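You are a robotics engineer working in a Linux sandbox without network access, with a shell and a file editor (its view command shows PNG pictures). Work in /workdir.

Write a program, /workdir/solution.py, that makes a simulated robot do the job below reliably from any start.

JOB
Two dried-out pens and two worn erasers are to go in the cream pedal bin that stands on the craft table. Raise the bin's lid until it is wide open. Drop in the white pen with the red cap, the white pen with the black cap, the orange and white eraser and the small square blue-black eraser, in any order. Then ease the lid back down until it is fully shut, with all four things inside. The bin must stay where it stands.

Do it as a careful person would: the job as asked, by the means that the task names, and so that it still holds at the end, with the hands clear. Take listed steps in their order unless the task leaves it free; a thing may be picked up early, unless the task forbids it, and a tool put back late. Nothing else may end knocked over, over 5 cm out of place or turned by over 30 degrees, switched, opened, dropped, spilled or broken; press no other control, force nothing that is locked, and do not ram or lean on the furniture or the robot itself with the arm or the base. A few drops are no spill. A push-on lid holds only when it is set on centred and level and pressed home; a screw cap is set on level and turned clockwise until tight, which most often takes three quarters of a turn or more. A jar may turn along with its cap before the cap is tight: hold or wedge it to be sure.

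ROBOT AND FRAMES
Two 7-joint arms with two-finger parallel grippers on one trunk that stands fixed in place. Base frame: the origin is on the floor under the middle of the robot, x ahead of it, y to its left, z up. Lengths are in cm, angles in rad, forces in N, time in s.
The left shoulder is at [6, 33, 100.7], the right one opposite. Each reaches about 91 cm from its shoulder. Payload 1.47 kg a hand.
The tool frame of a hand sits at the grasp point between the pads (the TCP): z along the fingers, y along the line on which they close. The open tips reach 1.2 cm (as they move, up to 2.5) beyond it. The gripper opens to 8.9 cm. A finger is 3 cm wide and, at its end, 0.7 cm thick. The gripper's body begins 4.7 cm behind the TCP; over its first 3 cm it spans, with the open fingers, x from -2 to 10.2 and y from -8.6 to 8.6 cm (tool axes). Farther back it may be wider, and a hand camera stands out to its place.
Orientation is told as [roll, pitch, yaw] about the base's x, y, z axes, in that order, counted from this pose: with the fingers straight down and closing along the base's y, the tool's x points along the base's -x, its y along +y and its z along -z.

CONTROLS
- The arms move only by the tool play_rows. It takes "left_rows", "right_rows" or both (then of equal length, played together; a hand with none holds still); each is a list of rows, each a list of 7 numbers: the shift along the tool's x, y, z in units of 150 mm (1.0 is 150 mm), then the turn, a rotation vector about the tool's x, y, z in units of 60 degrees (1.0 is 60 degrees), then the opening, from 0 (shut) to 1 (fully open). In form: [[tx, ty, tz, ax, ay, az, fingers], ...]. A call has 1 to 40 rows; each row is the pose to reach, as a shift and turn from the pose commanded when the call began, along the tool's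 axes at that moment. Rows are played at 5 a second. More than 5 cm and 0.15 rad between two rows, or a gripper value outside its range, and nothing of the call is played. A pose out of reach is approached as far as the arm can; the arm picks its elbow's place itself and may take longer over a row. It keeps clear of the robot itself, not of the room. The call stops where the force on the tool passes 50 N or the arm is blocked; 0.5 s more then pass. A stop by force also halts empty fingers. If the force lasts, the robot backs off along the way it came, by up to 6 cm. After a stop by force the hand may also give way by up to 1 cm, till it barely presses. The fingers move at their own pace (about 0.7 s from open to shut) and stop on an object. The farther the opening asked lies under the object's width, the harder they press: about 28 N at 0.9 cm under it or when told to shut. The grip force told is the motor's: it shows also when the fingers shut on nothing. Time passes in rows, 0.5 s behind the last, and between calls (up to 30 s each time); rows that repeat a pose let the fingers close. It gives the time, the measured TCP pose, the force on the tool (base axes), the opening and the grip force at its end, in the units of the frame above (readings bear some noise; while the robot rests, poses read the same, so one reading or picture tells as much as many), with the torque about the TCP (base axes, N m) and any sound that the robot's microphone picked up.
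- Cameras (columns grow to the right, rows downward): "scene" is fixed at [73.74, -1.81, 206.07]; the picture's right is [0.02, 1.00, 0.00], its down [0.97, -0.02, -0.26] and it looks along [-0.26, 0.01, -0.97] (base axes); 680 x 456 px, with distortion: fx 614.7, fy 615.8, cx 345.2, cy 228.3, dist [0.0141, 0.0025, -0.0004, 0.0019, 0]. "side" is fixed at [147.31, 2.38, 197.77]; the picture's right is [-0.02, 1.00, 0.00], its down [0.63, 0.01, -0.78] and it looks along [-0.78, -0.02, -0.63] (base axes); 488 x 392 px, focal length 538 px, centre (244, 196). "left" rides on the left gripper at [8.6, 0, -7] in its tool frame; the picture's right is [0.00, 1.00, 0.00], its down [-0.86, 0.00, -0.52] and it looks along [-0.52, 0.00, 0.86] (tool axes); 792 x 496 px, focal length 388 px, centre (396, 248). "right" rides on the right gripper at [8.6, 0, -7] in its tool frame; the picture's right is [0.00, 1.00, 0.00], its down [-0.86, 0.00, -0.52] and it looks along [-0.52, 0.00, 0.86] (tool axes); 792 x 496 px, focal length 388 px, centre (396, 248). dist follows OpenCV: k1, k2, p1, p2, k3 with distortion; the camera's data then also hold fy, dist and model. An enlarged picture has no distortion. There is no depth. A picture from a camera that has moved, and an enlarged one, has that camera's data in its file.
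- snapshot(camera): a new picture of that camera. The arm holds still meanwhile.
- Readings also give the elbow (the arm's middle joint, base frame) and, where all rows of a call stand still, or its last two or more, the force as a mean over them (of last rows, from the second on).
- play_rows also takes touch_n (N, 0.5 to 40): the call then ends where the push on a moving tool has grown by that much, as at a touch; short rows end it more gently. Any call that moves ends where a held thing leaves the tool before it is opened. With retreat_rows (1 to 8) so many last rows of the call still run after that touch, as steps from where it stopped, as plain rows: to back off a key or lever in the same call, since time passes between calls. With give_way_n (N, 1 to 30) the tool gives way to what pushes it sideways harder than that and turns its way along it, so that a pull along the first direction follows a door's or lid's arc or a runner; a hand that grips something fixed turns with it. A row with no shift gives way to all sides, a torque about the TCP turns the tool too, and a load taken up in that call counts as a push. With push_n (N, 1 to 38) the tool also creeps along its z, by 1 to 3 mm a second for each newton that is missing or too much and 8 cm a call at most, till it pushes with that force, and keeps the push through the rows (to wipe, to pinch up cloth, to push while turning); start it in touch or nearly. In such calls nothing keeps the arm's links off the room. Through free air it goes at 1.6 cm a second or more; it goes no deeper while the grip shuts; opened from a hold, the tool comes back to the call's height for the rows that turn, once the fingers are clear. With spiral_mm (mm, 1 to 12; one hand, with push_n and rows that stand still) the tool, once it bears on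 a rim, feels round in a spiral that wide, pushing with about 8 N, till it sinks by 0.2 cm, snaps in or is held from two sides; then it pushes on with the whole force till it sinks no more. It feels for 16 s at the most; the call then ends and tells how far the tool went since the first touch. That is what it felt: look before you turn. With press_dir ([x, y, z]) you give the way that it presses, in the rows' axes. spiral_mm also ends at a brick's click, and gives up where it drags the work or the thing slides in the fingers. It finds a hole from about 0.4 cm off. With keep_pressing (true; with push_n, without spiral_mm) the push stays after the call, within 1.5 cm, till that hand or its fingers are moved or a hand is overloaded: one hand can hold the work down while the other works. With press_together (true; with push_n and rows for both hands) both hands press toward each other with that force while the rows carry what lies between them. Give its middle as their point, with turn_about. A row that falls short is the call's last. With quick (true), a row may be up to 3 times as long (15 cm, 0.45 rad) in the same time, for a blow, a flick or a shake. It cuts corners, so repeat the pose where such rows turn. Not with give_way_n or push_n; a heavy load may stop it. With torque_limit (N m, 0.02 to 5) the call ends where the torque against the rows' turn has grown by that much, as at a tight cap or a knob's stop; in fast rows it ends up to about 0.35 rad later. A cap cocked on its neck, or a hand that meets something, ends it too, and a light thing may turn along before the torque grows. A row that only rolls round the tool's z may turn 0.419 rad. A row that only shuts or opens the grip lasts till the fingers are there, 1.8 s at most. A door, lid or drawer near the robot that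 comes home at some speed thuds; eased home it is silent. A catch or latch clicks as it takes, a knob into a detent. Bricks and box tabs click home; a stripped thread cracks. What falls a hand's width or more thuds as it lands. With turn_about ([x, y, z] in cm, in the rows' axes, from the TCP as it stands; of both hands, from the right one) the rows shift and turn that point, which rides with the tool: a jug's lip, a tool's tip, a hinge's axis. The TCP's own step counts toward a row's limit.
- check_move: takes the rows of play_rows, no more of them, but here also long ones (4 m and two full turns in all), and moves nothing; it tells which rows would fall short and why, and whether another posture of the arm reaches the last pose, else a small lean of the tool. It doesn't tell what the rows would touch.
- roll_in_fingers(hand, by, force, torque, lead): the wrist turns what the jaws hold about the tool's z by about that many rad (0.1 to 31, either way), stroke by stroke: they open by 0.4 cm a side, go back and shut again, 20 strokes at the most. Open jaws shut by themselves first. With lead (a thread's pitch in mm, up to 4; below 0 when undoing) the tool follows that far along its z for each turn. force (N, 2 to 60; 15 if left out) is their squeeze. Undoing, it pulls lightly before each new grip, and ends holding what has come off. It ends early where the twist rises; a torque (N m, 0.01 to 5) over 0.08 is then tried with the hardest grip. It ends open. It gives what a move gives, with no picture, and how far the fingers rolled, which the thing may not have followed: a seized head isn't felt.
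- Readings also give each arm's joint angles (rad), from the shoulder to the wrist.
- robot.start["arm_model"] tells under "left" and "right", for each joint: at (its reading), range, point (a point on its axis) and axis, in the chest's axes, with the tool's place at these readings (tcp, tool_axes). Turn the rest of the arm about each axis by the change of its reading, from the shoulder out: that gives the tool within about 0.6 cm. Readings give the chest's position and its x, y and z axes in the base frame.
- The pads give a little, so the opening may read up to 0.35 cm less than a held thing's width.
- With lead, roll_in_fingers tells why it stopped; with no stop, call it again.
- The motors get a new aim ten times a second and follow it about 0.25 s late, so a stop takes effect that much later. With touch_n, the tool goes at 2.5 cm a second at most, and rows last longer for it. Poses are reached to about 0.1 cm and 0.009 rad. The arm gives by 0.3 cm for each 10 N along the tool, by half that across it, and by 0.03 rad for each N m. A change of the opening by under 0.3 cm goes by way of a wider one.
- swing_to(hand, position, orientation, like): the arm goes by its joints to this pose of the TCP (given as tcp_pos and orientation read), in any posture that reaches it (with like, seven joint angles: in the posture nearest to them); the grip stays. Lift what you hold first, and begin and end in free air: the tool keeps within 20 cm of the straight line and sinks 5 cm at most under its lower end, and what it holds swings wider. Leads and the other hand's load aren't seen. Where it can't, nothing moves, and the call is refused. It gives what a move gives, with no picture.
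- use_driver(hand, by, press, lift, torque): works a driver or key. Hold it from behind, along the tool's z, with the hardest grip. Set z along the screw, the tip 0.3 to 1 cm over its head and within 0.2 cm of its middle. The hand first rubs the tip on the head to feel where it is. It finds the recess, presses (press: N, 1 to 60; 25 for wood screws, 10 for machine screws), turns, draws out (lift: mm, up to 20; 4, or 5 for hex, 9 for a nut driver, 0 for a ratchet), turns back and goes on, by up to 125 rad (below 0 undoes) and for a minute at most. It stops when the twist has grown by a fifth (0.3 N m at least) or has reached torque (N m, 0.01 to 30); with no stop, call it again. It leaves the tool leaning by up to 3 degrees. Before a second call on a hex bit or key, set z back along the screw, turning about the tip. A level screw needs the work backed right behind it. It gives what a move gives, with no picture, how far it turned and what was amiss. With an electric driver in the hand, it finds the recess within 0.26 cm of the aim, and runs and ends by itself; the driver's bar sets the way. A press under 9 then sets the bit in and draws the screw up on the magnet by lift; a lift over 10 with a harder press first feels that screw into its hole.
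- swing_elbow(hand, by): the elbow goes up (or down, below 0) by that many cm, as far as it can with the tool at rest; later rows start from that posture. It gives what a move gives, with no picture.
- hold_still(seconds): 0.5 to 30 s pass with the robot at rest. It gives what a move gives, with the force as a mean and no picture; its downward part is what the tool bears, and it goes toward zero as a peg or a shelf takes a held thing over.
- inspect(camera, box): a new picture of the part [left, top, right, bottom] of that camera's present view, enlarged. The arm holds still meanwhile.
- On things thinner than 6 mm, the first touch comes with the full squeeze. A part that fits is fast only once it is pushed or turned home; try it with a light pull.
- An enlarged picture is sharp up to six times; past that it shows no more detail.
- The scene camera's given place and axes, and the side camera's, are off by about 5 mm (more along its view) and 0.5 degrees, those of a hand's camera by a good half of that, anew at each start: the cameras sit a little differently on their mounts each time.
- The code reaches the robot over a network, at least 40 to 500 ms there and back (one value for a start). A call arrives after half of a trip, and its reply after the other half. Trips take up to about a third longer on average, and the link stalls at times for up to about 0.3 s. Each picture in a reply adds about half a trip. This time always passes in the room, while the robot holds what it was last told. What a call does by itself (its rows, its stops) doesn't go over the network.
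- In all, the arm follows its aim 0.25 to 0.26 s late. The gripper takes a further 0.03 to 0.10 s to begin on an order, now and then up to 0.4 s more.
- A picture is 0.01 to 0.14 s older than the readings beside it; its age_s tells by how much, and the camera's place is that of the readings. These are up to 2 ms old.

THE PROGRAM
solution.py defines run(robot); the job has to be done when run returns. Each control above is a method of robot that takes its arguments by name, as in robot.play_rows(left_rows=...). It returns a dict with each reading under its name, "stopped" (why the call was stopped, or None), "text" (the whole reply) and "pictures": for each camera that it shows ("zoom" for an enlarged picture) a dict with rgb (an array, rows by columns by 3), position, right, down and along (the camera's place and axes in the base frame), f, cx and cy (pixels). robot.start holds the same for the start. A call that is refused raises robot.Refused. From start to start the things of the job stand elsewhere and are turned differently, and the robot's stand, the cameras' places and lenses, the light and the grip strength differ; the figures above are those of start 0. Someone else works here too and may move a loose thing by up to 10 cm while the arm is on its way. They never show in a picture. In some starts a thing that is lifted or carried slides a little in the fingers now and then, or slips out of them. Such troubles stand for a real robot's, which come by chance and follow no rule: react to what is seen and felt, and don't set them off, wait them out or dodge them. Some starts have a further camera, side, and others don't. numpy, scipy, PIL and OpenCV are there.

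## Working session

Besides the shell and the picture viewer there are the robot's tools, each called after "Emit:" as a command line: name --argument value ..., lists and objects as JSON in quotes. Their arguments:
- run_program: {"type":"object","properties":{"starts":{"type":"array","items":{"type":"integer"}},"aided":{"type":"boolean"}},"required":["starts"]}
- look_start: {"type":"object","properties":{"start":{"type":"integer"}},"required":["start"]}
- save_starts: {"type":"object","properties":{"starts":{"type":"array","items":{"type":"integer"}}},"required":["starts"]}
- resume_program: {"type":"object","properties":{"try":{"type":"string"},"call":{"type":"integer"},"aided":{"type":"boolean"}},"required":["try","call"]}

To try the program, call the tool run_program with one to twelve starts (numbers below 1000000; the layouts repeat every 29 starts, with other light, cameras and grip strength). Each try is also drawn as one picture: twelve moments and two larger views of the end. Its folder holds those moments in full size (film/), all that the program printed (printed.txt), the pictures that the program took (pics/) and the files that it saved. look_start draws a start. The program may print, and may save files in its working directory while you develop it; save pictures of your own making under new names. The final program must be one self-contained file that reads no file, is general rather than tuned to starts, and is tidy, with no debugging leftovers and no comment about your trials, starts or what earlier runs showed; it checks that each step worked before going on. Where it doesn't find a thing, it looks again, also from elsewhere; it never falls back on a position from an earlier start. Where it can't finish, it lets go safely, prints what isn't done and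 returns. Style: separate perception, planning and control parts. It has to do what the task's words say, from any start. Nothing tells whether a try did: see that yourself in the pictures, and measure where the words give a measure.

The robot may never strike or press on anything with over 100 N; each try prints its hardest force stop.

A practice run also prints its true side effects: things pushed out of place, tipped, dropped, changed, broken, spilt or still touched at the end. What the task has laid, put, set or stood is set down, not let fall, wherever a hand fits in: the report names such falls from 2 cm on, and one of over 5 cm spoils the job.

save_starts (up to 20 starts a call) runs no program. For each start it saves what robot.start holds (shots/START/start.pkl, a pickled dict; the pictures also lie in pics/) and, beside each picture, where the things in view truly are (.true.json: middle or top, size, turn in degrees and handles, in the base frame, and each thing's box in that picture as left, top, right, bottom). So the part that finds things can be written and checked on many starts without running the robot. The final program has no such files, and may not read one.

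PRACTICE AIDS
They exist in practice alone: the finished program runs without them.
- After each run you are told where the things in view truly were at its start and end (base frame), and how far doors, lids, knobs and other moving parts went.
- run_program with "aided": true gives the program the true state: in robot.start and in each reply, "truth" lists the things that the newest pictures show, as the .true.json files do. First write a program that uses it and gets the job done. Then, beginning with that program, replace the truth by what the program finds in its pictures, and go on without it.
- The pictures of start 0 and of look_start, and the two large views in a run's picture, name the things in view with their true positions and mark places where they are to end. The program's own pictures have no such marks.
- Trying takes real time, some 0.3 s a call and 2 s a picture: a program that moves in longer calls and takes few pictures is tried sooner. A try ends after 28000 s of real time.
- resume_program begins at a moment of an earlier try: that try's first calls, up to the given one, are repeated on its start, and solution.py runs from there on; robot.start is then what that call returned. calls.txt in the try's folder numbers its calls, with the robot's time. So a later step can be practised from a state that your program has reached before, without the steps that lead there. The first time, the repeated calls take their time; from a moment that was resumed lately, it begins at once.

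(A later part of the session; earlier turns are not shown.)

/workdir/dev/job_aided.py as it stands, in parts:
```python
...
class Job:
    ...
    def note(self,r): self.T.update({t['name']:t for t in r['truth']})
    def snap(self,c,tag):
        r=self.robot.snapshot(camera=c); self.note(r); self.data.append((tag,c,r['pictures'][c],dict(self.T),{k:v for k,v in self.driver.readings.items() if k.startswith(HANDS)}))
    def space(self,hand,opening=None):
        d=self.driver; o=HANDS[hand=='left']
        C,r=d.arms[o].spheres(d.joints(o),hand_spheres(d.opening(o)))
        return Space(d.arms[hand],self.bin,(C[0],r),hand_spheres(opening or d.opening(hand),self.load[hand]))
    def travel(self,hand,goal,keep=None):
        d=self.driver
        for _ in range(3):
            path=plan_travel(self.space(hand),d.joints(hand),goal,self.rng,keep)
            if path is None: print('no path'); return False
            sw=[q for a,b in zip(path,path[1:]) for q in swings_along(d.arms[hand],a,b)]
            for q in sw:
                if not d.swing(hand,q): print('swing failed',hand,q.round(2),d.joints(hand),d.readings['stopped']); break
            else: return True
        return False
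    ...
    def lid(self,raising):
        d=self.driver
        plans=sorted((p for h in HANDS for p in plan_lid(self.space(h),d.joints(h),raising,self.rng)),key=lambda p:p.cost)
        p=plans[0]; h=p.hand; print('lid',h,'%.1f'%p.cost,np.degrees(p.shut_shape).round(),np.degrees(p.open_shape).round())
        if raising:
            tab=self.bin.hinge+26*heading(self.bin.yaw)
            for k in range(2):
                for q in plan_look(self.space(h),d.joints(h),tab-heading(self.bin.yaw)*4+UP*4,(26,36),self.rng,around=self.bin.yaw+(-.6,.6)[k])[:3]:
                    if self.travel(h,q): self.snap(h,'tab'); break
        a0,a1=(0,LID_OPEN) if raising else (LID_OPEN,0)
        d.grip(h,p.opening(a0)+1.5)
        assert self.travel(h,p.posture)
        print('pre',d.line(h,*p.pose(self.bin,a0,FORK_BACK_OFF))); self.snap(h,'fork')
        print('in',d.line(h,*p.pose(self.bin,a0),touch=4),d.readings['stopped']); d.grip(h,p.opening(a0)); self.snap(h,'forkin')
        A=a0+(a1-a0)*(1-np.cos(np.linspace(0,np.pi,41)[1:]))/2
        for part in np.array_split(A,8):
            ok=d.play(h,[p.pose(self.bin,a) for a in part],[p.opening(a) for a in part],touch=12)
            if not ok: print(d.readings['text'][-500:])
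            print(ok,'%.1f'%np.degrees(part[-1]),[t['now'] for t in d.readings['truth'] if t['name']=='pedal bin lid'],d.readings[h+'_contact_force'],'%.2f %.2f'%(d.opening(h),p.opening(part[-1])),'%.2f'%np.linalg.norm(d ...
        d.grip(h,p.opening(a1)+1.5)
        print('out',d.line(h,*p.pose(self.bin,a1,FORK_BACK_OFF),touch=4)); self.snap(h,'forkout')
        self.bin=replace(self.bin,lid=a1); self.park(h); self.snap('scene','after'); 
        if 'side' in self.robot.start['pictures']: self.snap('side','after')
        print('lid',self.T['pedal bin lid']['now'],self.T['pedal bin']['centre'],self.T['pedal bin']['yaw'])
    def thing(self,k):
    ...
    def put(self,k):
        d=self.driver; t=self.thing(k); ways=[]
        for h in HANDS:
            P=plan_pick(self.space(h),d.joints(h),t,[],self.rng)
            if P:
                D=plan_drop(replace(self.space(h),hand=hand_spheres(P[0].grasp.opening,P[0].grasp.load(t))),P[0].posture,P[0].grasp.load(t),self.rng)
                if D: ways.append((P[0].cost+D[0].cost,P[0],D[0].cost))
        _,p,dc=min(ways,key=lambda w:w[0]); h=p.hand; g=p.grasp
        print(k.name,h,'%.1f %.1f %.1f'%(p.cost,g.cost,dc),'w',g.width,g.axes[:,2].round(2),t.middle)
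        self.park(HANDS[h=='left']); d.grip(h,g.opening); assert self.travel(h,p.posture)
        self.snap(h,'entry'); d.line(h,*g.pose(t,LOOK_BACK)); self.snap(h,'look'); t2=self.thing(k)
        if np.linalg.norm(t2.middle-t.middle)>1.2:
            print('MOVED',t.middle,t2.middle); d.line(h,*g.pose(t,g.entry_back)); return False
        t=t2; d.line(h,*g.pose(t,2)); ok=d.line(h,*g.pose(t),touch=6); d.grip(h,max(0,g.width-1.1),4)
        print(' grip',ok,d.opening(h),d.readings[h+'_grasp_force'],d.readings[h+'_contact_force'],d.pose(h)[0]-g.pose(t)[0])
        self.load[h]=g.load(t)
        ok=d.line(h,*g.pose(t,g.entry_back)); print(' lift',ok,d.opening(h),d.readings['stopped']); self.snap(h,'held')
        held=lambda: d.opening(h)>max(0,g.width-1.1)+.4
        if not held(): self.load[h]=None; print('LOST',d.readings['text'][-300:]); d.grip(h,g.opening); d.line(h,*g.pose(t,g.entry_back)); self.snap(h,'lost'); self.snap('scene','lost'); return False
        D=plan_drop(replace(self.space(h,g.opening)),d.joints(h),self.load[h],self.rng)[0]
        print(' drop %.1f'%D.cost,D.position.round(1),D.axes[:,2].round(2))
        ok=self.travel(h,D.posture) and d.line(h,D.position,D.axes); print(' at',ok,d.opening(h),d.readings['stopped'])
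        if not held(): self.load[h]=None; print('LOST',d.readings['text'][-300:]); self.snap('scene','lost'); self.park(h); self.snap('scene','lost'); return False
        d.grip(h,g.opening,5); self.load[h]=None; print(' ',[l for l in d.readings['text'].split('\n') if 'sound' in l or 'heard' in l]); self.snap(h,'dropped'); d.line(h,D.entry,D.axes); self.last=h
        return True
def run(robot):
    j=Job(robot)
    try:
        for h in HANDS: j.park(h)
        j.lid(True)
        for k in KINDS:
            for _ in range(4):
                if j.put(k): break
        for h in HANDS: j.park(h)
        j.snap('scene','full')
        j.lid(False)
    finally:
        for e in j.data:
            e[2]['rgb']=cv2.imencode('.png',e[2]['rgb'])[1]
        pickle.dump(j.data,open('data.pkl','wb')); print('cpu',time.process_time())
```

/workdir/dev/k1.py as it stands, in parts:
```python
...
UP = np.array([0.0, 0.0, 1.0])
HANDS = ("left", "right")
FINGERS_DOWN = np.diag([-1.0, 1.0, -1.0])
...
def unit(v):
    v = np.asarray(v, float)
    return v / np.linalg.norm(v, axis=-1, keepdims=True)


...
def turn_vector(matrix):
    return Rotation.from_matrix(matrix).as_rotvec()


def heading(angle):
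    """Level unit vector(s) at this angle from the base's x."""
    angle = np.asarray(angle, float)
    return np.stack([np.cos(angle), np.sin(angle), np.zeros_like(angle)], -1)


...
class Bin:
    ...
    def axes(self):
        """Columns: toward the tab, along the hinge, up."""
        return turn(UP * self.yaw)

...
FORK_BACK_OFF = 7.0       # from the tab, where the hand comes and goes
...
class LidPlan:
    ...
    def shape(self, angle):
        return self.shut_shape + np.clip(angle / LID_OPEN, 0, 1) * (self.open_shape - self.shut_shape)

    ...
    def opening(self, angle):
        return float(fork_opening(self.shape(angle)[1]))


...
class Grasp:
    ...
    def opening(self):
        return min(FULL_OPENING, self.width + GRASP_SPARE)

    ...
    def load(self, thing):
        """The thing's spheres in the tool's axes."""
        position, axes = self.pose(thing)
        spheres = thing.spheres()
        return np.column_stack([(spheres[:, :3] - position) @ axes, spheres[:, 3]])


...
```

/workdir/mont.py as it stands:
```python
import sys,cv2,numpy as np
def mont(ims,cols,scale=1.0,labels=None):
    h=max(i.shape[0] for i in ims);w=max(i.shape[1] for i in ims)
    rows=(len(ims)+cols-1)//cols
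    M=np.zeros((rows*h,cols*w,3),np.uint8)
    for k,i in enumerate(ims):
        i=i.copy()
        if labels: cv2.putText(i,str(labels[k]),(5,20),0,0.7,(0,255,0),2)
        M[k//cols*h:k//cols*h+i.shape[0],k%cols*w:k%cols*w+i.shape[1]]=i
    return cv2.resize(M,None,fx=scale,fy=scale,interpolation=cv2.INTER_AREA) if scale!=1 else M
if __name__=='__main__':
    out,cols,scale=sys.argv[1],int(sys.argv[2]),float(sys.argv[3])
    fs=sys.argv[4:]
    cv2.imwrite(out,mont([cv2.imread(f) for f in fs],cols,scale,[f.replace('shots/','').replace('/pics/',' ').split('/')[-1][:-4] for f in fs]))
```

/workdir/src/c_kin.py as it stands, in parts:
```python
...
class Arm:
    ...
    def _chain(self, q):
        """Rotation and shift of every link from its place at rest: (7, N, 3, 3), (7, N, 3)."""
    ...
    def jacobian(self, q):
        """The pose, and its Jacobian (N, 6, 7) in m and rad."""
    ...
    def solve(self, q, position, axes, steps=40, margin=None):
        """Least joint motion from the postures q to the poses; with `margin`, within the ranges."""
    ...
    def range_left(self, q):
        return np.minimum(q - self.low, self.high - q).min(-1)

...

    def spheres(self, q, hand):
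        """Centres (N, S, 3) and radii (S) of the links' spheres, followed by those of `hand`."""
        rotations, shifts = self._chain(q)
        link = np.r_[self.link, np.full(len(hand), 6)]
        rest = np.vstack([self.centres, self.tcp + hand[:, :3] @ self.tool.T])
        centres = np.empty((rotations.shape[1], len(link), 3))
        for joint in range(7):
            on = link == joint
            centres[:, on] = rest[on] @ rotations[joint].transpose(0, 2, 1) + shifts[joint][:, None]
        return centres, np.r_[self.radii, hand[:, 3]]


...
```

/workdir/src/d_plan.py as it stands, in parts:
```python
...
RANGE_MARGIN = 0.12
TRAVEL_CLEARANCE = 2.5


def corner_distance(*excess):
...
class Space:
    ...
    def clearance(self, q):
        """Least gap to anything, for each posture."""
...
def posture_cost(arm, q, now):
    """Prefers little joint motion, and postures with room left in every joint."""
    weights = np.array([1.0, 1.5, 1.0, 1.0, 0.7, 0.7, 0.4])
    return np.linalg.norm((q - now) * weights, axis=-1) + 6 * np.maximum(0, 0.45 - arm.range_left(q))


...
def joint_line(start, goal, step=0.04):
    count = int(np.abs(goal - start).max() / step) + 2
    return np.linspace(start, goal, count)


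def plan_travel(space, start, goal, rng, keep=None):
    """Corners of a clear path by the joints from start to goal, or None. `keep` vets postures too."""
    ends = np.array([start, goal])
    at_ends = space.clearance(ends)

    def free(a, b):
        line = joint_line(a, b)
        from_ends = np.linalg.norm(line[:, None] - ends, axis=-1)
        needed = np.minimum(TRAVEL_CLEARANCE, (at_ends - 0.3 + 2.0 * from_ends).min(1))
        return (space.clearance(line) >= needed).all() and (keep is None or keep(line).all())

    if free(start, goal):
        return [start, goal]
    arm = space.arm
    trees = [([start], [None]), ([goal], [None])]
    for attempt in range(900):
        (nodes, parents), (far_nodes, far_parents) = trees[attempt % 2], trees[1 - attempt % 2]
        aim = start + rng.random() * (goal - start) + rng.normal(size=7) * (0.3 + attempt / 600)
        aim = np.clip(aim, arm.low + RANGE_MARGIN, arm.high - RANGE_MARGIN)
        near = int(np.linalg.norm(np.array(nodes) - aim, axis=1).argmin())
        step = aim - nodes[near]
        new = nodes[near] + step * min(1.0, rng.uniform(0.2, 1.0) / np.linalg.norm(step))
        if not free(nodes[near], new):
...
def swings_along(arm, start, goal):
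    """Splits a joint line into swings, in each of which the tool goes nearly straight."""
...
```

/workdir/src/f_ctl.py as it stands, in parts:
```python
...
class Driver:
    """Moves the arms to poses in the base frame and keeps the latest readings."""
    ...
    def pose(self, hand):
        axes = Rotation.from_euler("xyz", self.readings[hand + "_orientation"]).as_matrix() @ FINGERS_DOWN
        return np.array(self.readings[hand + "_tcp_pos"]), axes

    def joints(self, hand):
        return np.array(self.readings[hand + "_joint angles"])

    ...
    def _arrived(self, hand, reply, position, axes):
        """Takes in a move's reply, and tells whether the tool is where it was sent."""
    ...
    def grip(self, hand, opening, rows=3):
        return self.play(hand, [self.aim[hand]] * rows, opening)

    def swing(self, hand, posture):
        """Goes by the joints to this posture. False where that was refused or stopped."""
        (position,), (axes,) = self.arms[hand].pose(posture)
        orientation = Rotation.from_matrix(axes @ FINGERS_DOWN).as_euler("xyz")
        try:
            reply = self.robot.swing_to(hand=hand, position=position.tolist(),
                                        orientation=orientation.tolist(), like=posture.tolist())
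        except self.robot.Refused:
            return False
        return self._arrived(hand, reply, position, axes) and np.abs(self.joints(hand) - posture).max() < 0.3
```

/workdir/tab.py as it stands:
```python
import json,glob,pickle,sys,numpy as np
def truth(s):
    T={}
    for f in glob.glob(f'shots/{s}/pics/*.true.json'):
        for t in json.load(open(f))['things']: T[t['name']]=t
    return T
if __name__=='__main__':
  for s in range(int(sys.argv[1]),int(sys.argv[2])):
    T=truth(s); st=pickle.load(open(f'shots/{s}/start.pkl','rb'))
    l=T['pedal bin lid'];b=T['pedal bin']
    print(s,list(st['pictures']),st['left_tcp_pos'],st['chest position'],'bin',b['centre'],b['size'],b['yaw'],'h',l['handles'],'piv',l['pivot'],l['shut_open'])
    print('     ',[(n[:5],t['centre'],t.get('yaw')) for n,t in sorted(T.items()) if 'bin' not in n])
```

```bash
cd /workdir && python - <<'EOF'
import re
p='src/c_kin.py'; s=open(p).read()
s=s.replace('''    def spheres(self, q, hand):''','''    def elbow(self, q):
        """The elbow's height, and how far that is under the top of its circle round the arm's line."""
        rotations, shifts = self._chain(q)
        elbow, wrist = (rotations[i] @ self.points[i] + shifts[i] - self.points[0] for i in (3, 4))
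        line = unit(wrist)
        spoke = elbow - line * (elbow * line).sum(1, keepdims=True)
        top = np.linalg.norm(spoke, axis=1) * np.linalg.norm(line[:, :2], axis=1)
        return elbow[:, 2] + self.points[0, 2], top - spoke[:, 2]

    def spheres(self, q, hand):''')
open(p,'w').write(s)

p='src/d_plan.py'; s=open(p).read()
s=s.replace('''TRAVEL_CLEARANCE = 2.5
''','''TRAVEL_CLEARANCE = 2.5
ELBOW_DROOP = 5.0         # swings keep to the posture asked for only with the elbow this near its top
''')
s=s.replace('''    """Prefers little joint motion, and postures with room left in every joint."""
    weights = np.array([1.0, 1.5, 1.0, 1.0, 0.7, 0.7, 0.4])
    return np.linalg.norm((q - now) * weights, axis=-1) + 6 * np.maximum(0, 0.45 - arm.range_left(q))
''','''    """Prefers little joint motion, and postures with the elbow high and room left in every joint."""
    weights = np.array([1.0, 1.5, 1.0, 1.0, 0.7, 0.7, 0.4])
    return (np.linalg.norm((q - now) * weights, axis=-1) + 6 * np.maximum(0, 0.45 - arm.range_left(q))
            + 0.4 * np.maximum(0, arm.elbow(q)[1] - ELBOW_DROOP + 1))
''')
old=s[s.index('def plan_travel('):s.index('    if free(start, goal):')]
new='''def elbow_raising(space, q):
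    """The posture with the same tool pose and the elbow high, or as high as it gets freely."""
    arm = space.arm
    (position,), (axes,) = arm.pose(q)
    needed = min(TRAVEL_CLEARANCE, space.clearance(q)[0] - 0.3)
    while arm.elbow(q)[1][0] > ELBOW_DROOP + 1:
        idle = np.linalg.svd(arm.jacobian(q)[2][0])[2][-1]
        both, _ = arm.solve([q - 0.1 * idle, q + 0.1 * idle], position, axes)
        higher = both[arm.elbow(both)[0].argmax()]
        if (arm.range_left(higher) < RANGE_MARGIN or space.clearance(higher)[0] < needed
                or arm.elbow(higher)[0][0] < arm.elbow(q)[0][0] + 0.2):
            break
        q = higher
    return q


def plan_travel(space, start, goal, rng, keep=None):
    """The postures of a clear way from start to goal, or None. `keep` vets postures too."""
    high_start, high_goal = elbow_raising(space, start), elbow_raising(space, goal)
    path = plan_path(space, high_start, high_goal, rng, keep)
    if path is None:
        return None
    return [high_start, *(q for a, b in zip(path, path[1:]) for q in swings_along(space.arm, a, b)), goal]


def plan_path(space, start, goal, rng, keep):
    """Corners of a clear path by the joints, found by growing a random tree from either end."""
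    arm, ends = space.arm, np.array([start, goal])
    at_ends, droop_at_ends = space.clearance(ends), arm.elbow(ends)[1]

    def free(a, b):
        line = joint_line(a, b)
        from_ends = np.linalg.norm(line[:, None] - ends, axis=-1)
        needed = np.minimum(TRAVEL_CLEARANCE, (at_ends - 0.3 + 2.0 * from_ends).min(1))
        droop = np.maximum(ELBOW_DROOP + 2, (droop_at_ends + 1 - 2.0 * from_ends).max(1))
        return ((arm.elbow(line)[1] <= droop).all() and (space.clearance(line) >= needed).all()
                and (keep is None or keep(line).all()))

'''
s=s.replace(old,new).replace('''        return [start, goal]
    arm = space.arm
''','''        return [start, goal]
''')
open(p,'w').write(s)

p='src/f_ctl.py'; s=open(p).read()
old=s[s.index('    def swing(self'):]
new='''    def swing(self, hand, posture):
        """Goes to this posture, by the elbow alone where the tool is in place. False where that failed."""
        arm = self.arms[hand]
        (position,), (axes,) = arm.pose(posture)
        (position_now,), (axes_now,) = arm.pose(self.joints(hand))
        try:
            if np.linalg.norm(position - position_now) > 0.8 or np.linalg.norm(turn_vector(axes_now.T @ axes)) > 0.03:
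                orientation = Rotation.from_matrix(axes @ FINGERS_DOWN).as_euler("xyz")
                reply = self.robot.swing_to(hand=hand, position=position.tolist(),
                                            orientation=orientation.tolist(), like=posture.tolist())
                if not self._arrived(hand, reply, position, axes):
                    return False
            rise = np.diff(arm.elbow([self.joints(hand), posture])[0]).item()
            if np.abs(self.joints(hand) - posture).max() > 0.12 and abs(rise) > 1.0:
                self._arrived(hand, self.robot.swing_elbow(hand=hand, by=rise), *self.aim[hand])
        except self.robot.Refused:
            return False
        return np.abs(self.joints(hand) - posture).max() < 0.3
'''
s=s.replace(old,new)
open(p,'w').write(s)
EOF
cat dev/t_lid.py
```

```text
import sys,pickle,time; sys.path[:0]=['dev','.']
from k1 import *
from tab import truth
np.set_printoptions(precision=2,suppress=True,linewidth=160)
def true_bin(T):
    l=T['pedal bin lid']; h=np.array(l['handles'][0]); p=np.array(l['pivot']); c=T['pedal bin']['centre']
    return Bin(c[0],c[1],np.arctan2(*(h-p)[1::-1]))
def margins(sp,p):
    q=p.posture[None]; w=[]
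    for a,b in LID_STATIONS[::-1]:
        q,g=track(sp.arm,q,*p.pose(sp.bin,a,b)); w.append([replace(sp,bin=replace(sp.bin,lid=a),hand=hand_spheres(3,fingers=False)).clearance(q)[0],sp.arm.range_left(q)[0],sp.arm.agility(q)[0]*10,g[0]])
    return np.min(w,0)
if __name__=='__main__':
  rng=np.random.default_rng(0)
  for s in (map(int,sys.argv[1:]) if sys.argv[1:] else range(29)):
    st=pickle.load(open(f'shots/{s}/start.pkl','rb')); B=true_bin(truth(s)); arms={h:Arm(st,h) for h in HANDS}; t=time.time(); out=[]
    for h,o in(HANDS,HANDS[::-1]):
        C,r=arms[o].spheres(arms[o].rest,hand_spheres(8.87))
        sp=Space(arms[h],B,(C[0],r),hand_spheres(8.87))
        P=plan_lid(sp,arms[h].rest,True,rng)
        if P:
            out.append('%s n%3d c%.1f'%(h[0],len(P),P[0].cost)+' %s %s '%(np.degrees(P[0].shut_shape).round(),np.degrees(P[0].open_shape).round())+str(margins(sp,P[0])))
        else: out.append(h[0]+' none')
    print(s,'%.0f %.0f yaw %.0f'%(B.x,B.y,np.degrees(B.yaw)),'%.1fs'%(time.time()-t),' | '.join(out))
```

```bash
cd /workdir && cat > dev/dump.py <<'EOF'
import sys,pickle,cv2,numpy as np
sys.path.insert(0,'.')
from mont import mont
def entries(run):
    D=pickle.load(open(f'runs/{run}/data.pkl','rb'))
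    for e in D:
        if e[2]['rgb'].ndim<3: e[2]['rgb']=cv2.imdecode(e[2]['rgb'],1)
    return D
if __name__=='__main__':
    out,cols,scale,tags=sys.argv[1],int(sys.argv[2]),float(sys.argv[3]),sys.argv[4].split(',')
    ims=[];lab=[]
    for r in sys.argv[5:]:
        for e in entries(r):
            if e[0] in tags: ims.append(e[2]['rgb'][:,:,::-1]); lab.append(r[4:]+' '+e[0]+' '+e[1])
    cv2.imwrite(out,mont(ims,cols,scale,lab))
EOF
python dev/dump.py view/a.png 2 0.9 tab 008_start27 009_start16 009_start26
```

```text
(no output)
```

View /workdir/view/a.png

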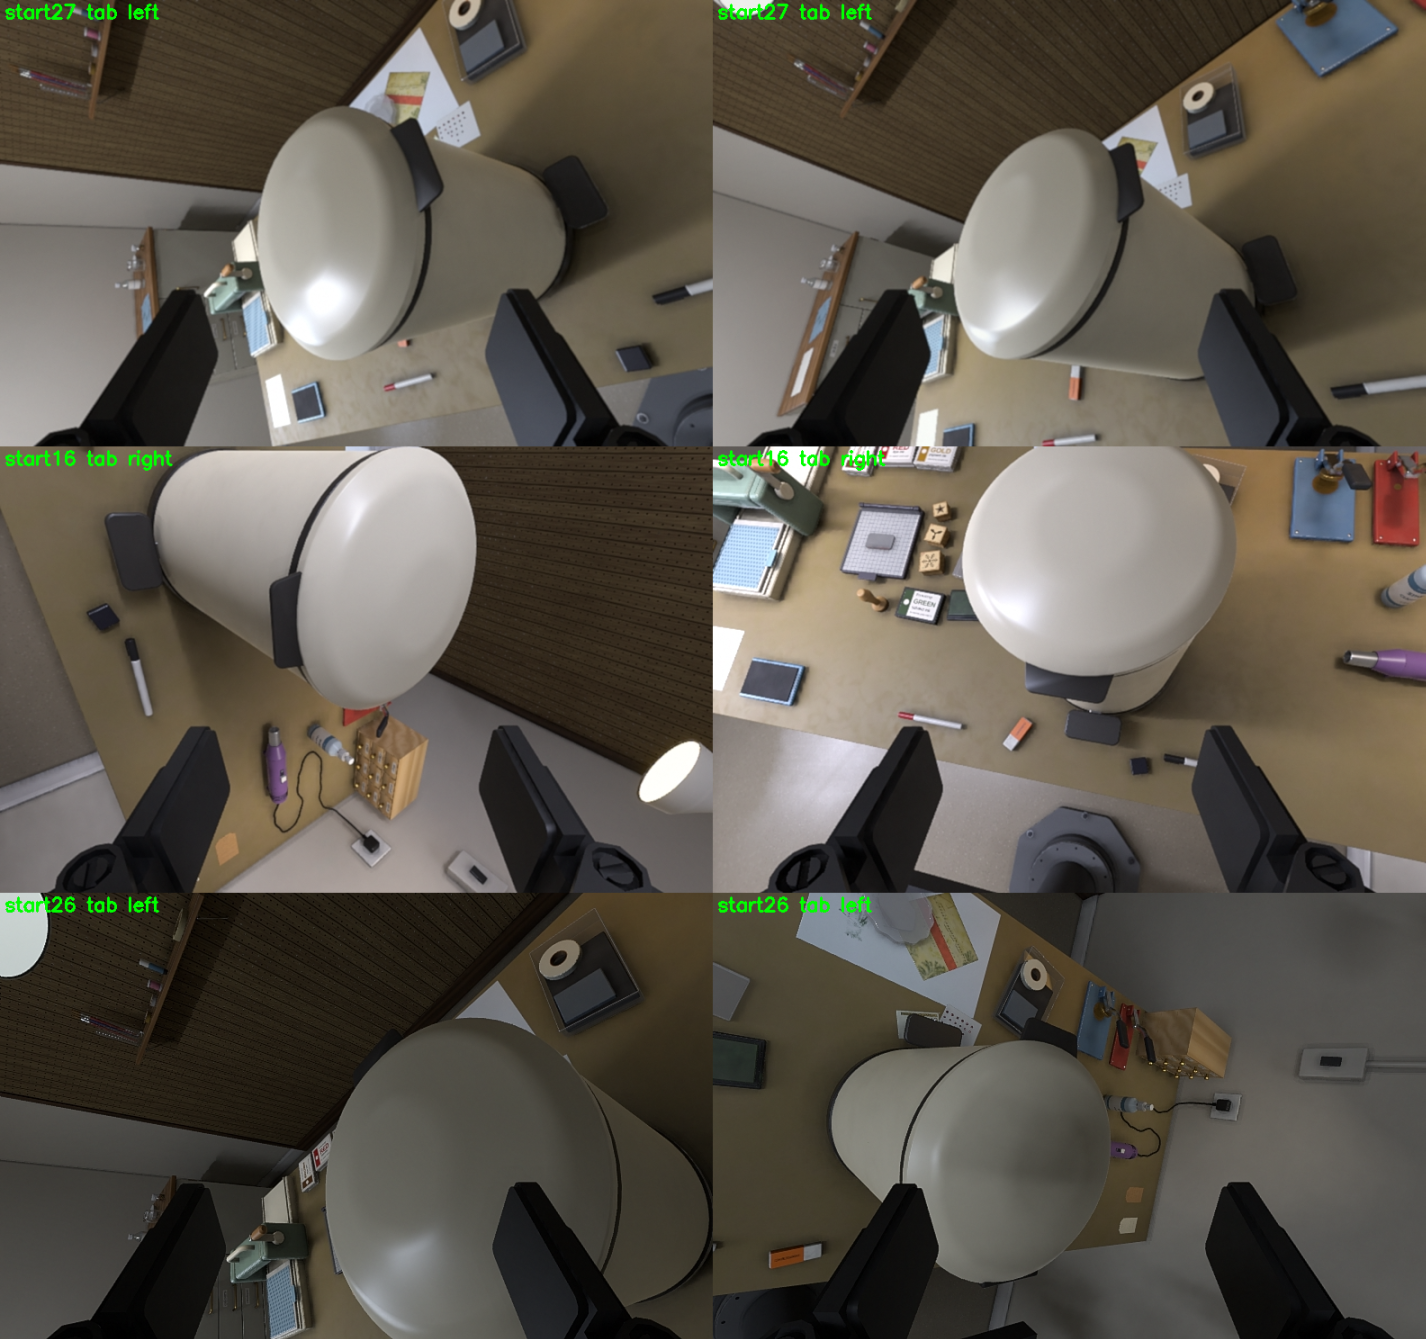

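```bash
cd /workdir && python - <<'EOF'
p='dev/job_aided.py'; s=open(p).read()
s=s.replace('''            sw=[q for a,b in zip(path,path[1:]) for q in swings_along(d.arms[hand],a,b)]
            for q in sw:
                if not d.swing(hand,q): print('swing failed',hand,q.round(2),d.joints(hand),d.readings['stopped']); break
''','''            for q in path:
                q0=d.joints(hand)
                if not d.swing(hand,q): print('SWING failed',hand,q0.round(2),q.round(2),d.joints(hand).round(2),d.readings['stopped'],d.arms[hand].elbow(q)[1].round(1)); break
''')
s=s.replace("print('no path')","print('NO path')")
s=s.replace('''        p=plans[0]; h=p.hand; print('lid',h,'%.1f'%p.cost,np.degrees(p.shut_shape).round(),np.degrees(p.open_shape).round())
''','''        p=plans[0]; h=p.hand; print('lid',h,'%.1f'%p.cost,np.degrees(p.shut_shape).round(),np.degrees(p.open_shape).round(),d.arms[h].elbow(p.posture)[1].round(1))
''')
s=s.replace("tab-heading(self.bin.yaw)*4+UP*4,(26,36),self.rng,around=self.bin.yaw+(-.6,.6)[k])","tab-heading(self.bin.yaw)*5+UP*5,(24,32),self.rng,around=self.bin.yaw+(-.8,.8)[k],steepness=(1.0,1.5))")
s=s.replace('''            print(ok,'%.1f'%np.degrees(part[-1])''','''            if not ok or np.abs(d.readings[h+'_contact_force']).max()>4: print('LIDARC',ok,'%.1f'%np.degrees(part[-1])''')
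s=s.replace('''        assert self.travel(h,p.posture)
        print('pre',d.line(h,*p.pose(self.bin,a0,FORK_BACK_OFF))); self.snap(h,'fork')
        print('in',d.line(h,*p.pose(self.bin,a0),touch=4),d.readings['stopped']); d.grip(h,p.opening(a0)); self.snap(h,'forkin')
''','''        p=next(x for x in plans[:6] if x.hand==h and self.travel(h,x.posture))
        d.line(h,*p.pose(self.bin,a0,FORK_BACK_OFF)); self.snap(h,'fork')
        if not d.line(h,*p.pose(self.bin,a0),touch=4): print('IN',d.readings['stopped'])
        d.grip(h,p.opening(a0))
''')
s=s.replace('''        print('out',d.line(h,*p.pose(self.bin,a1,FORK_BACK_OFF),touch=4)); self.snap(h,'forkout')
''','''        if not d.line(h,*p.pose(self.bin,a1,FORK_BACK_OFF),touch=4): print('OUT',d.readings['stopped'])
''')
s=s.replace('''        if 'side' in self.robot.start['pictures']: self.snap('side','after')
''','''        if raising: self.tiles()
''')
s=s.replace('''    def space(self''','''    def tiles(self):
        H,W=self.robot.start['pictures']['scene']['rgb'].shape[:2]
        for l,t in product((0,W*.45),(0,H*.45)):
            r=self.robot.inspect(camera='scene',box=[int(l),int(t),int(l+W*.55),int(t+H*.55)]); self.note(r); self.data.append(('tile','zoom',r['pictures']['zoom'],dict(self.T),{k:v for k,v in self.driver.readings.items() if k.startswith(HANDS)}))
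    def space(self''')
s=s.replace('''        j.lid(True)
''','''        j.snap('scene','parked')
        if 'side' in robot.start['pictures']: j.snap('side','parked')
        j.lid(True)
''')
s=s.replace('''        print(' grip',ok,''','''        if not ok: print(' GRIP',ok,''').replace('''; print(' lift',ok,d.opening(h),d.readings['stopped']); self.snap(h,'held')''','''; w=d.opening(h)''')
s=s.replace('''        print(' drop %.1f'%D.cost,D.position.round(1),D.axes[:,2].round(2))
''','')
s=s.replace('''; print(' at',ok,d.opening(h),d.readings['stopped'])
''','''
        if not ok or abs(w-d.opening(h))>.15: print(' AT',ok,w,d.opening(h),d.readings['stopped'])
        self.snap(h,'held')
''')
s=s.replace('''print(' ',[l for l in d.readings['text'].split('\\n') if 'sound' in l or 'heard' in l]); self.snap(h,'dropped'); ''','''
        if 'thud' not in d.readings['text']: print(' SILENT')
        ''')
s=s.replace("print(k.name,h,'%.1f %.1f %.1f'%(p.cost,g.cost,dc),'w',g.width,g.axes[:,2].round(2),t.middle)","print(k.name[-9:],h,'%.1f %.1f %.1f'%(p.cost,g.cost,dc),end='; ')")
s=s.replace("        j.snap('scene','full')\n","")
open(p,'w').write(s)
EOF
cat > mk.sh <<'EOF'
cat src/a_head.py src/c_kin.py src/d_plan.py src/e_plan2.py > dev/k1.py
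cat src/a_head.py src/c_kin.py src/d_plan.py src/e_plan2.py src/f_ctl.py dev/job_aided.py > solution.py
EOF
sh mk.sh; python dev/t_lid.py 3 5 16 17 22 26
```

```text
3 54 5 yaw -175 5.4s l n271 c2.7 [-77. -28.] [-91.   5.] [1.42 0.41 0.72 1.  ] | r n280 c3.8 [68. 11.] [89. 28.] [1.3  0.29 0.35 1.  ]
5 53 -11 yaw -173 5.3s l n280 c2.1 [-42.   0.] [-88.   8.] [2.03 0.2  0.67 1.  ] | r n240 c4.4 [ 72. -18.] [95. 13.] [1.44 0.44 0.7  1.  ]
16 65 -5 yaw 180 3.4s l none | r n268 c7.1 [53.  1.] [98. 31.] [ 0.73 -0.12  0.25  0.  ]
17 60 -30 yaw 180 2.4s l none | r n227 c6.9 [ 76. -25.] [97. 27.] [1.19 0.4  0.6  1.  ]
22 44 5 yaw 88 4.4s l n251 c3.5 [ 93. -28.] [91.  7.] [1.3  0.34 1.22 1.  ] | r none
26 67 -1 yaw 3 4.5s l n175 c7.2 [99. -1.] [97. 10.] [0.79 0.17 0.45 1.  ] | r none
```

Emit:
run_program --starts '[16,17,26,3]' --aided true

```text
start 16: the program crashed; ended at 192 s after 127 calls; force stops 0; side effects: none; picture: runs/014_start16/film.png
truly, at the start (base frame, cm): pedal bin lid middle [64.9, -5.0, 112.3], turned to -0.0 degrees (shut 0.0, open 94.0); eraser middle [46.6, 8.8, 76.6], turned 153.0 degrees; pedal bin middle [65.0, -5.0, 93.2], turned -90.0 degrees; navy eraser block middle [45.0, -13.6, 76.6], turned -72.0 degrees; black fine liner middle [47.1, -24.7, 76.6], turned 0.0 degrees; red fine liner middle [46.0, 26.4, 76.6], turned 0.0 degrees
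truly, at the end (base frame, cm): pedal bin lid middle [79.8, -5.0, 123.4], turned to 94.0 degrees (shut 0.0, open 94.0); eraser middle [65.8, -6.0, 79.0], turned 129.0 degrees; pedal bin middle [65.0, -5.0, 93.2], turned -90.0 degrees; navy eraser block middle [61.6, -5.7, 79.7], turned 34.0 degrees; black fine liner middle [68.8, -6.8, 79.0], turned 32.0 degrees; red fine liner middle [59.8, -5.6, 79.0], turned 49.0 degrees
truly, parts that move: pedal bin lid turns from 0 (shut) to 94 (open) degrees: -0 at the start, -0 to 94 on the way, 94 at the end; pedal turns from 0 (shut) to 6 (open) degrees: -0 at the start, -0 to -0 on the way, -0 at the end; heat tool switch slides from 0 (shut) to 8 (open) mm: 0 at the start, 0 to 0 on the way, 0 at the end; stamp cleaner pump slides from 0 (shut) to 6 (open) mm: -0 at the start, -0 to -0 on the way, -0 at the end
-1.56  1.17  0.3   0.46 -1.  ] [ 1.51 -0.7  -1.06  1.45  0.1   1.24 -1.9 ] None [5.9]
SWING failed right [ 1.51 -0.7  -1.06  1.45  0.1   1.24 -1.9 ] [ 2.46 -0.87 -1.56  1.17  0.3   0.46 -1.  ] [ 1.51 -0.7  -1.06  1.45  0.1   1.24 -1.9 ] None [5.9]
SWING failed right [ 1.51 -0.7  -1.06  1.45  0.1   1.24 -1.9 ] [ 2.46 -0.87 -1.56  1.17  0.3   0.46 -1.  ] [ 1.51 -0.7  -1.06  1.45  0.1   1.24 -1.9 ] None [5.9]
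SWING failed right [ 1.51 -0.7  -1.06  1.45  0.1   1.24 -1.9 ] [ 2.46 -0.87 -1.56  1.17  0.3   0.46 -1.  ] [ 1.51 -0.7  -1.06  1.45  0.1   1.24 -1.9 ] None [5.9]
SWING failed right [ 1.51 -0.7  -1.06  1.45  0.1   1.24 -1.9 ] [ 2.46 -0.87 -1.56  1.17  0.3   0.46 -1.  ] [ 1.51 -0.7  -1.06  1.45  0.1   1.24 -1.9 ] None [5.9]
SWING failed right [ 1.51 -0.7  -1.06  1.45  0.1   1.24 -1.9 ] [ 2.46 -0.87 -1.56  1.17  0.3   0.46 -1.  ] [ 1.51 -0.7  -1.06  1.45  0.1   1.24 -1.9 ] None [5.9]
SWING failed right [ 1.51 -0.7  -1.06  1.45  0.1   1.24 -1.9 ] [ 2.46 -0.87 -1.56  1.17  0.3   0.46 -1.  ] [ 1.51 -0.7  -1.06  1.45  0.1   1.24 -1.9 ] None [5.9]
SWING failed right [ 1.51 -0.7  -1.06  1.45  0.1   1.24 -1.9 ] [ 2.46 -0.87 -1.56  1.17  0.3   0.46 -1.  ] [ 1.51 -0.7  -1.06  1.45  0.1   1.24 -1.9 ] None [5.9]
SWING failed right [ 1.51 -0.7  -1.06  1.45  0.1   1.24 -1.9 ] [ 2.46 -0.87 -1.56  1.17  0.3   0.46 -1.  ] [ 1.51 -0.7  -1.06  1.45  0.1   1.24 -1.9 ] None [5.9]
SWING failed right [ 1.51 -0.7  -1.06  1.45  0.1   1.24 -1.9 ] [ 2.46 -0.87 -1.56  1.17  0.3   0.46 -1.  ] [ 1.51 -0.7  -1.06  1.45  0.1   1.24 -1.9 ] None [5.9]
SWING failed right [ 1.51 -0.7  -1.06  1.45  0.1   1.24 -1.9 ] [ 2.46 -0.87 -1.56  1.17  0.3   0.46 -1.  ] [ 1.51 -0.7  -1.06  1.45  0.1   1.24 -1.9 ] None [5.9]
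SWING failed right [ 1.51 -0.7  -1.06  1.45  0.1   1.24 -1.9 ] [ 2.46 -0.87 -1.56  1.17  0.3   0.46 -1.  ] [ 1.51 -0.7  -1.06  1.45  0.1   1.24 -1.9 ] None [5.9]
SWING failed right [ 1.51 -0.7  -1.06  1.45  0.1   1.24 -1.9 ] [ 2.46 -0.87 -1.56  1.17  0.3   0.46 -1.  ] [ 1.51 -0.7  -1.06  1.45  0.1   1.24 -1.9 ] None [5.9]
cpu 17.315285809
Traceback (most recent call last):
  File "solution.py", line 975, in run
    j.lid(False)
    ~~~~~^^^^^^^
  File "solution.py", line 915, in lid
    p=next(x for x in plans[:6] if x.hand==h and self.travel(h,x.posture))
StopIteration

start 17: the program crashed; ended at 192 s after 125 calls; force stops 0; side effects: none; picture: runs/014_start17/film.png
truly, at the start (base frame, cm): pedal bin lid middle [59.9, -30.0, 112.3], turned to -0.0 degrees (shut 0.0, open 94.0); eraser middle [63.5, -13.4, 76.6], turned 17.0 degrees; pedal bin middle [60.0, -30.0, 93.2], turned -90.0 degrees; navy eraser block middle [47.1, -51.5, 76.6], turned 123.0 degrees; black fine liner middle [42.1, -49.7, 76.6], turned 0.0 degrees; red fine liner middle [41.0, 1.4, 76.6], turned 0.0 degrees; pedal middle [45.0, -30.0, 79.9], turned to -0.0 degrees (shut 0.0, open 6.0)
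truly, at the end (base frame, cm): pedal bin lid middle [74.8, -30.0, 123.4], turned to 94.0 degrees (shut 0.0, open 94.0); eraser middle [59.9, -29.4, 79.8], turned -66.0 degrees; pedal bin middle [60.0, -30.0, 93.2], turned -90.0 degrees; navy eraser block middle [53.0, -28.1, 79.0], turned 51.0 degrees; black fine liner middle [60.4, -31.0, 79.0], turned 131.0 degrees; red fine liner middle [62.7, -38.2, 79.0], turned -70.0 degrees
truly, parts that move: pedal bin lid turns from 0 (shut) to 94 (open) degrees: -0 at the start, -0 to 94 on the way, 94 at the end; pedal turns from 0 (shut) to 6 (open) degrees: -0 at the start, -0 to -0 on the way, -0 at the end; heat tool switch slides from 0 (shut) to 8 (open) mm: 0 at the start, 0 to 0 on the way, 0 at the end
-1.51  1.04  0.37  1.   -1.06] [ 1.37 -0.78 -1.01  1.37  0.02  1.52 -1.85] None [5.7]
SWING failed right [ 1.37 -0.78 -1.01  1.37  0.02  1.52 -1.85] [ 2.02 -0.88 -1.54  1.04  0.41  1.   -1.07] [ 1.37 -0.78 -1.01  1.37  0.02  1.52 -1.85] None [5.4]
SWING failed right [ 1.37 -0.78 -1.01  1.37  0.02  1.52 -1.85] [ 2.02 -0.88 -1.54  1.04  0.41  1.   -1.07] [ 1.37 -0.78 -1.01  1.37  0.02  1.52 -1.85] None [5.4]
SWING failed right [ 1.37 -0.78 -1.01  1.37  0.02  1.52 -1.85] [ 2.02 -0.88 -1.54  1.04  0.41  1.   -1.07] [ 1.37 -0.78 -1.01  1.37  0.02  1.52 -1.85] None [5.4]
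SWING failed right [ 1.37 -0.78 -1.01  1.37  0.02  1.52 -1.85] [ 2.02 -0.88 -1.54  1.04  0.41  1.   -1.07] [ 1.37 -0.78 -1.01  1.37  0.02  1.52 -1.85] None [5.4]
SWING failed right [ 1.37 -0.78 -1.01  1.37  0.02  1.52 -1.85] [ 2.02 -0.88 -1.54  1.04  0.41  1.   -1.07] [ 1.37 -0.78 -1.01  1.37  0.02  1.52 -1.85] None [5.4]
SWING failed right [ 1.37 -0.78 -1.01  1.37  0.02  1.52 -1.85] [ 2.02 -0.88 -1.54  1.04  0.41  1.   -1.07] [ 1.37 -0.78 -1.01  1.37  0.02  1.52 -1.85] None [5.4]
SWING failed right [ 1.37 -0.78 -1.01  1.37  0.02  1.52 -1.85] [ 2.02 -0.88 -1.54  1.04  0.41  1.   -1.07] [ 1.37 -0.78 -1.01  1.37  0.02  1.52 -1.85] None [5.4]
SWING failed right [ 1.37 -0.78 -1.01  1.37  0.02  1.52 -1.85] [ 2.02 -0.88 -1.54  1.04  0.41  1.   -1.07] [ 1.37 -0.78 -1.01  1.37  0.02  1.52 -1.85] None [5.4]
SWING failed right [ 1.37 -0.78 -1.01  1.37  0.02  1.52 -1.85] [ 2.02 -0.88 -1.54  1.04  0.41  1.   -1.07] [ 1.37 -0.78 -1.01  1.37  0.02  1.52 -1.85] None [5.4]
SWING failed right [ 1.37 -0.78 -1.01  1.37  0.02  1.52 -1.85] [ 2.06 -0.93 -1.55  1.    0.44  1.05 -1.09] [ 1.37 -0.78 -1.01  1.37  0.02  1.52 -1.85] None [5.4]
SWING failed right [ 1.37 -0.78 -1.01  1.37  0.02  1.52 -1.85] [ 2.06 -0.93 -1.55  1.    0.44  1.05 -1.09] [ 1.37 -0.78 -1.01  1.37  0.02  1.52 -1.85] None [5.4]
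SWING failed right [ 1.37 -0.78 -1.01  1.37  0.02  1.52 -1.85] [ 2.06 -0.93 -1.55  1.    0.44  1.05 -1.09] [ 1.37 -0.78 -1.01  1.37  0.02  1.52 -1.85] None [5.4]
cpu 15.110628685
Traceback (most recent call last):
  File "solution.py", line 975, in run
    j.lid(False)
    ~~~~~^^^^^^^
  File "solution.py", line 915, in lid
    p=next(x for x in plans[:6] if x.hand==h and self.travel(h,x.posture))
StopIteration

start 26: the program ran to its end; ended at 254 s after 139 calls; force stops 0; side effects: none; picture: runs/014_start26/film.png
truly, at the start (base frame, cm): pedal bin lid middle [67.1, -1.0, 112.3], turned to -0.0 degrees (shut 0.0, open 94.0); eraser middle [44.2, 11.0, 76.6], turned -80.0 degrees; pedal bin middle [67.0, -1.0, 93.2], turned 93.0 degrees; navy eraser block middle [57.6, -27.4, 76.6], turned -130.0 degrees; black fine liner middle [47.1, -24.7, 76.6], turned 0.0 degrees; red fine liner middle [46.0, 26.4, 76.6], turned 0.0 degrees
truly, at the end (base frame, cm): pedal bin lid middle [67.1, -1.0, 112.3], turned to -0.0 degrees (shut 0.0, open 94.0); eraser middle [72.0, -3.0, 79.0], turned -138.0 degrees; pedal bin middle [67.0, -1.0, 93.2], turned 93.0 degrees; navy eraser block middle [61.8, 7.4, 79.8], turned -101.0 degrees; black fine liner middle [61.3, -6.0, 79.0], turned 50.0 degrees; red fine liner middle [74.5, -5.6, 79.0], turned 151.0 degrees
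truly, parts that move: pedal bin lid turns from 0 (shut) to 94 (open) degrees: -0 at the start, -0 to 94 on the way, -0 at the end; pedal turns from 0 (shut) to 6 (open) degrees: -0 at the start, -0 to -0 on the way, -0 at the end; stamping platform lid turns from 0 (shut) to 115 (open) degrees: -0.2 at the start, -0.2 to -0.2 on the way, -0.2 at the end; heat tool switch slides from 0 (shut) to 8 (open) mm: 0 at the start, 0 to 0 on the way, 0 at the end; stamp cleaner pump slides from 0 (shut) to 6 (open) mm: -0 at the start, -0 to -0 on the way, -0 at the end
lid left 5.1 [98. -1.] [ 96. -13.] [0.1]
SWING failed left [ 1.04 -0.24 -0.59  1.36 -0.28  1.61 -1.38] [ 1.11  0.36 -0.67  1.02 -0.09  1.09 -0.33] [ 1.04 -0.24 -0.59  1.36 -0.28  1.61 -1.38] None [0.3]
SWING failed left [ 1.04 -0.24 -0.59  1.36 -0.28  1.61 -1.38] [ 1.11  0.36 -0.67  1.02 -0.09  1.09 -0.33] [ 1.04 -0.24 -0.59  1.36 -0.28  1.61 -1.38] None [0.3]
SWING failed left [ 1.04 -0.24 -0.59  1.36 -0.28  1.61 -1.38] [ 1.11  0.36 -0.67  1.02 -0.09  1.09 -0.33] [ 1.04 -0.24 -0.59  1.36 -0.28  1.61 -1.38] None [0.3]
SWING failed left [ 1.04 -0.24 -0.59  1.36 -0.28  1.61 -1.38] [ 1.15  0.37 -0.74  1.02 -0.05  1.09 -0.35] [ 1.04 -0.24 -0.59  1.36 -0.28  1.61 -1.38] None [0.4]
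SWING failed left [ 1.04 -0.24 -0.59  1.36 -0.28  1.61 -1.38] [ 1.15  0.37 -0.74  1.02 -0.05  1.09 -0.35] [ 1.04 -0.24 -0.59  1.36 -0.28  1.61 -1.38] None [0.4]
SWING failed left [ 1.04 -0.24 -0.59  1.36 -0.28  1.61 -1.38] [ 1.15  0.37 -0.74  1.02 -0.05  1.09 -0.35] [ 1.04 -0.24 -0.59  1.36 -0.28  1.61 -1.38] None [0.4]
lid 94.0 [67.0, -1.0, 93.2] 93.0
e red cap left 0.6 0.0 3.1; black cap left 5.9 4.5 3.3; te eraser left 1.4 0.3 5.0; ck eraser right 0.8 0.0 5.8; lid left 4.0 [98. -2.] [97.  0.] [0.1]
SWING failed left [ 0.96 -0.48 -0.68  1.71  0.56  1.81 -2.07] [ 0.85 -0.13 -0.79  1.73  1.61  1.47 -1.72] [ 0.96 -0.48 -0.68  1.71  0.56  1.81 -2.07] None [0.1]
lid -0.0 [67.0, -1.0, 93.2] 93.0
cpu 19.638944956

start 3: the program crashed; ended at 118 s after 70 calls; force stops 0; side effects: none; picture: runs/014_start3/film.png
truly, at the start (base frame, cm): pedal bin lid middle [53.7, 4.9, 112.3], turned to -0.0 degrees (shut 0.0, open 94.0); eraser middle [44.4, 42.0, 76.6], turned 177.0 degrees; pedal bin middle [53.8, 4.9, 93.2], turned -85.0 degrees; navy eraser block middle [45.9, -31.1, 76.6], turned 143.0 degrees; black fine liner middle [37.1, -19.7, 76.6], turned 0.0 degrees; red fine liner middle [36.0, 31.4, 76.6], turned 0.0 degrees
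truly, at the end (base frame, cm): pedal bin lid middle [68.5, 6.2, 123.4], turned to 94.0 degrees (shut 0.0, open 94.0); eraser middle [44.4, 42.0, 76.6], turned 177.0 degrees; pedal bin middle [53.8, 4.9, 93.2], turned -85.0 degrees; navy eraser block middle [45.9, -31.1, 76.6], turned 143.0 degrees; black fine liner middle [53.6, 4.3, 79.0], turned 140.0 degrees; red fine liner middle [48.6, 4.5, 79.0], turned -11.0 degrees; red fine liner cap middle [49.6, 9.8, 79.0], turned -11.0 degrees; black fine liner cap middle [57.0, 8.5, 79.0], turned 140.0 degrees; pedal middle [38.9, 3.5, 79.9], turned to -0.0 degrees (shut 0.0, open 6.0)
truly, parts that move: pedal bin lid turns from 0 (shut) to 94 (open) degrees: -0 at the start, -0 to 94 on the way, 94 at the end; pedal turns from 0 (shut) to 6 (open) degrees: -0 at the start, -0 to -0 on the way, -0 at the end; heat tool switch slides from 0 (shut) to 8 (open) mm: 0 at the start, 0 to 0 on the way, 0 at the end; stamp cleaner pump slides from 0 (shut) to 6 (open) mm: -0 at the start, -0 to -0 on the way, -0 at the end
lid left 2.7 [-77. -25.] [-95.   3.] [7.1]
lid 94.0 [53.8, 4.9, 93.2] -85.0
e red cap right 1.4 0.3 0.6; black cap right 1.0 0.0 1.5; cpu 12.141884909
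Traceback (most recent call last):
  File "solution.py", line 973, in run
    if j.put(k): break
       ~~~~~^^^
  File "solution.py", line 943, in put
    _,p,dc=min(ways,key=lambda w:w[0]); h=p.hand; g=p.grasp
           ~~~^^^^^^^^^^^^^^^^^^^^^^^^
ValueError: min() iterable argument is empty
```

```bash
cd /workdir && cat > dev/job_sw.py <<'EOF'

import pickle, time
np.set_printoptions(precision=2,suppress=True,linewidth=200)
class View:
    def __init__(s,name,p): s.name=name; s.p=p
def run(robot):
    d=Driver(robot)
    def sw(h,q,tag='',like=True):
        arm=d.arms[h]; q=np.array(q)
        (position,), (axes,) = arm.pose(q); q0=d.joints(h)
        o = Rotation.from_matrix(axes @ FINGERS_DOWN).as_euler("xyz")
        try:
            r=robot.swing_to(hand=h, position=position.tolist(), orientation=o.tolist(), **({'like':q.tolist()} if like else {}))
        except robot.Refused as e:
            print(tag,'REF',q,position,o,e); return
        d.readings.update(r); d.aim[h]=d.pose(h)
        print(tag,q,d.joints(h),'%.2f'%np.abs(q-d.joints(h)).max(),position,'dt',r['t'])
        return r
    sw('right',d.arms['right'].rest-np.eye(7)[0]*.5)
    for h,a,b in [('left',[1.04,-0.24,-0.59,1.36,-0.28,1.61,-1.38],[1.11,0.36,-0.67,1.02,-0.09,1.09,-0.33]),('left',[0.96,-0.48,-0.68,1.71,0.56,1.81,-2.07],[0.85,-0.13,-0.79,1.73,1.61,1.47,-1.72]),
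        ('right',[1.37,-0.78,-1.01,1.37,0.02,1.52,-1.85],[2.02,-0.88,-1.54,1.04,0.41,1.,-1.07])]:
        a,b=np.array(a),np.array(b); print()
        sw(h,a,'a'); sw(h,b,'b')
        for s in (.25,.5,.75,1): sw(h,a+s*(b-a),'s%.2f'%s)
        sw(h,a,'a'); sw(h,b,'nolike',False); sw(h,a,'a'); sw(h,d.arms[h].rest-np.eye(7)[0]*.4,'rest')
EOF
cat src/a_head.py src/c_kin.py src/d_plan.py src/e_plan2.py src/f_ctl.py dev/job_sw.py > solution.py
```

```text
(no output)
```

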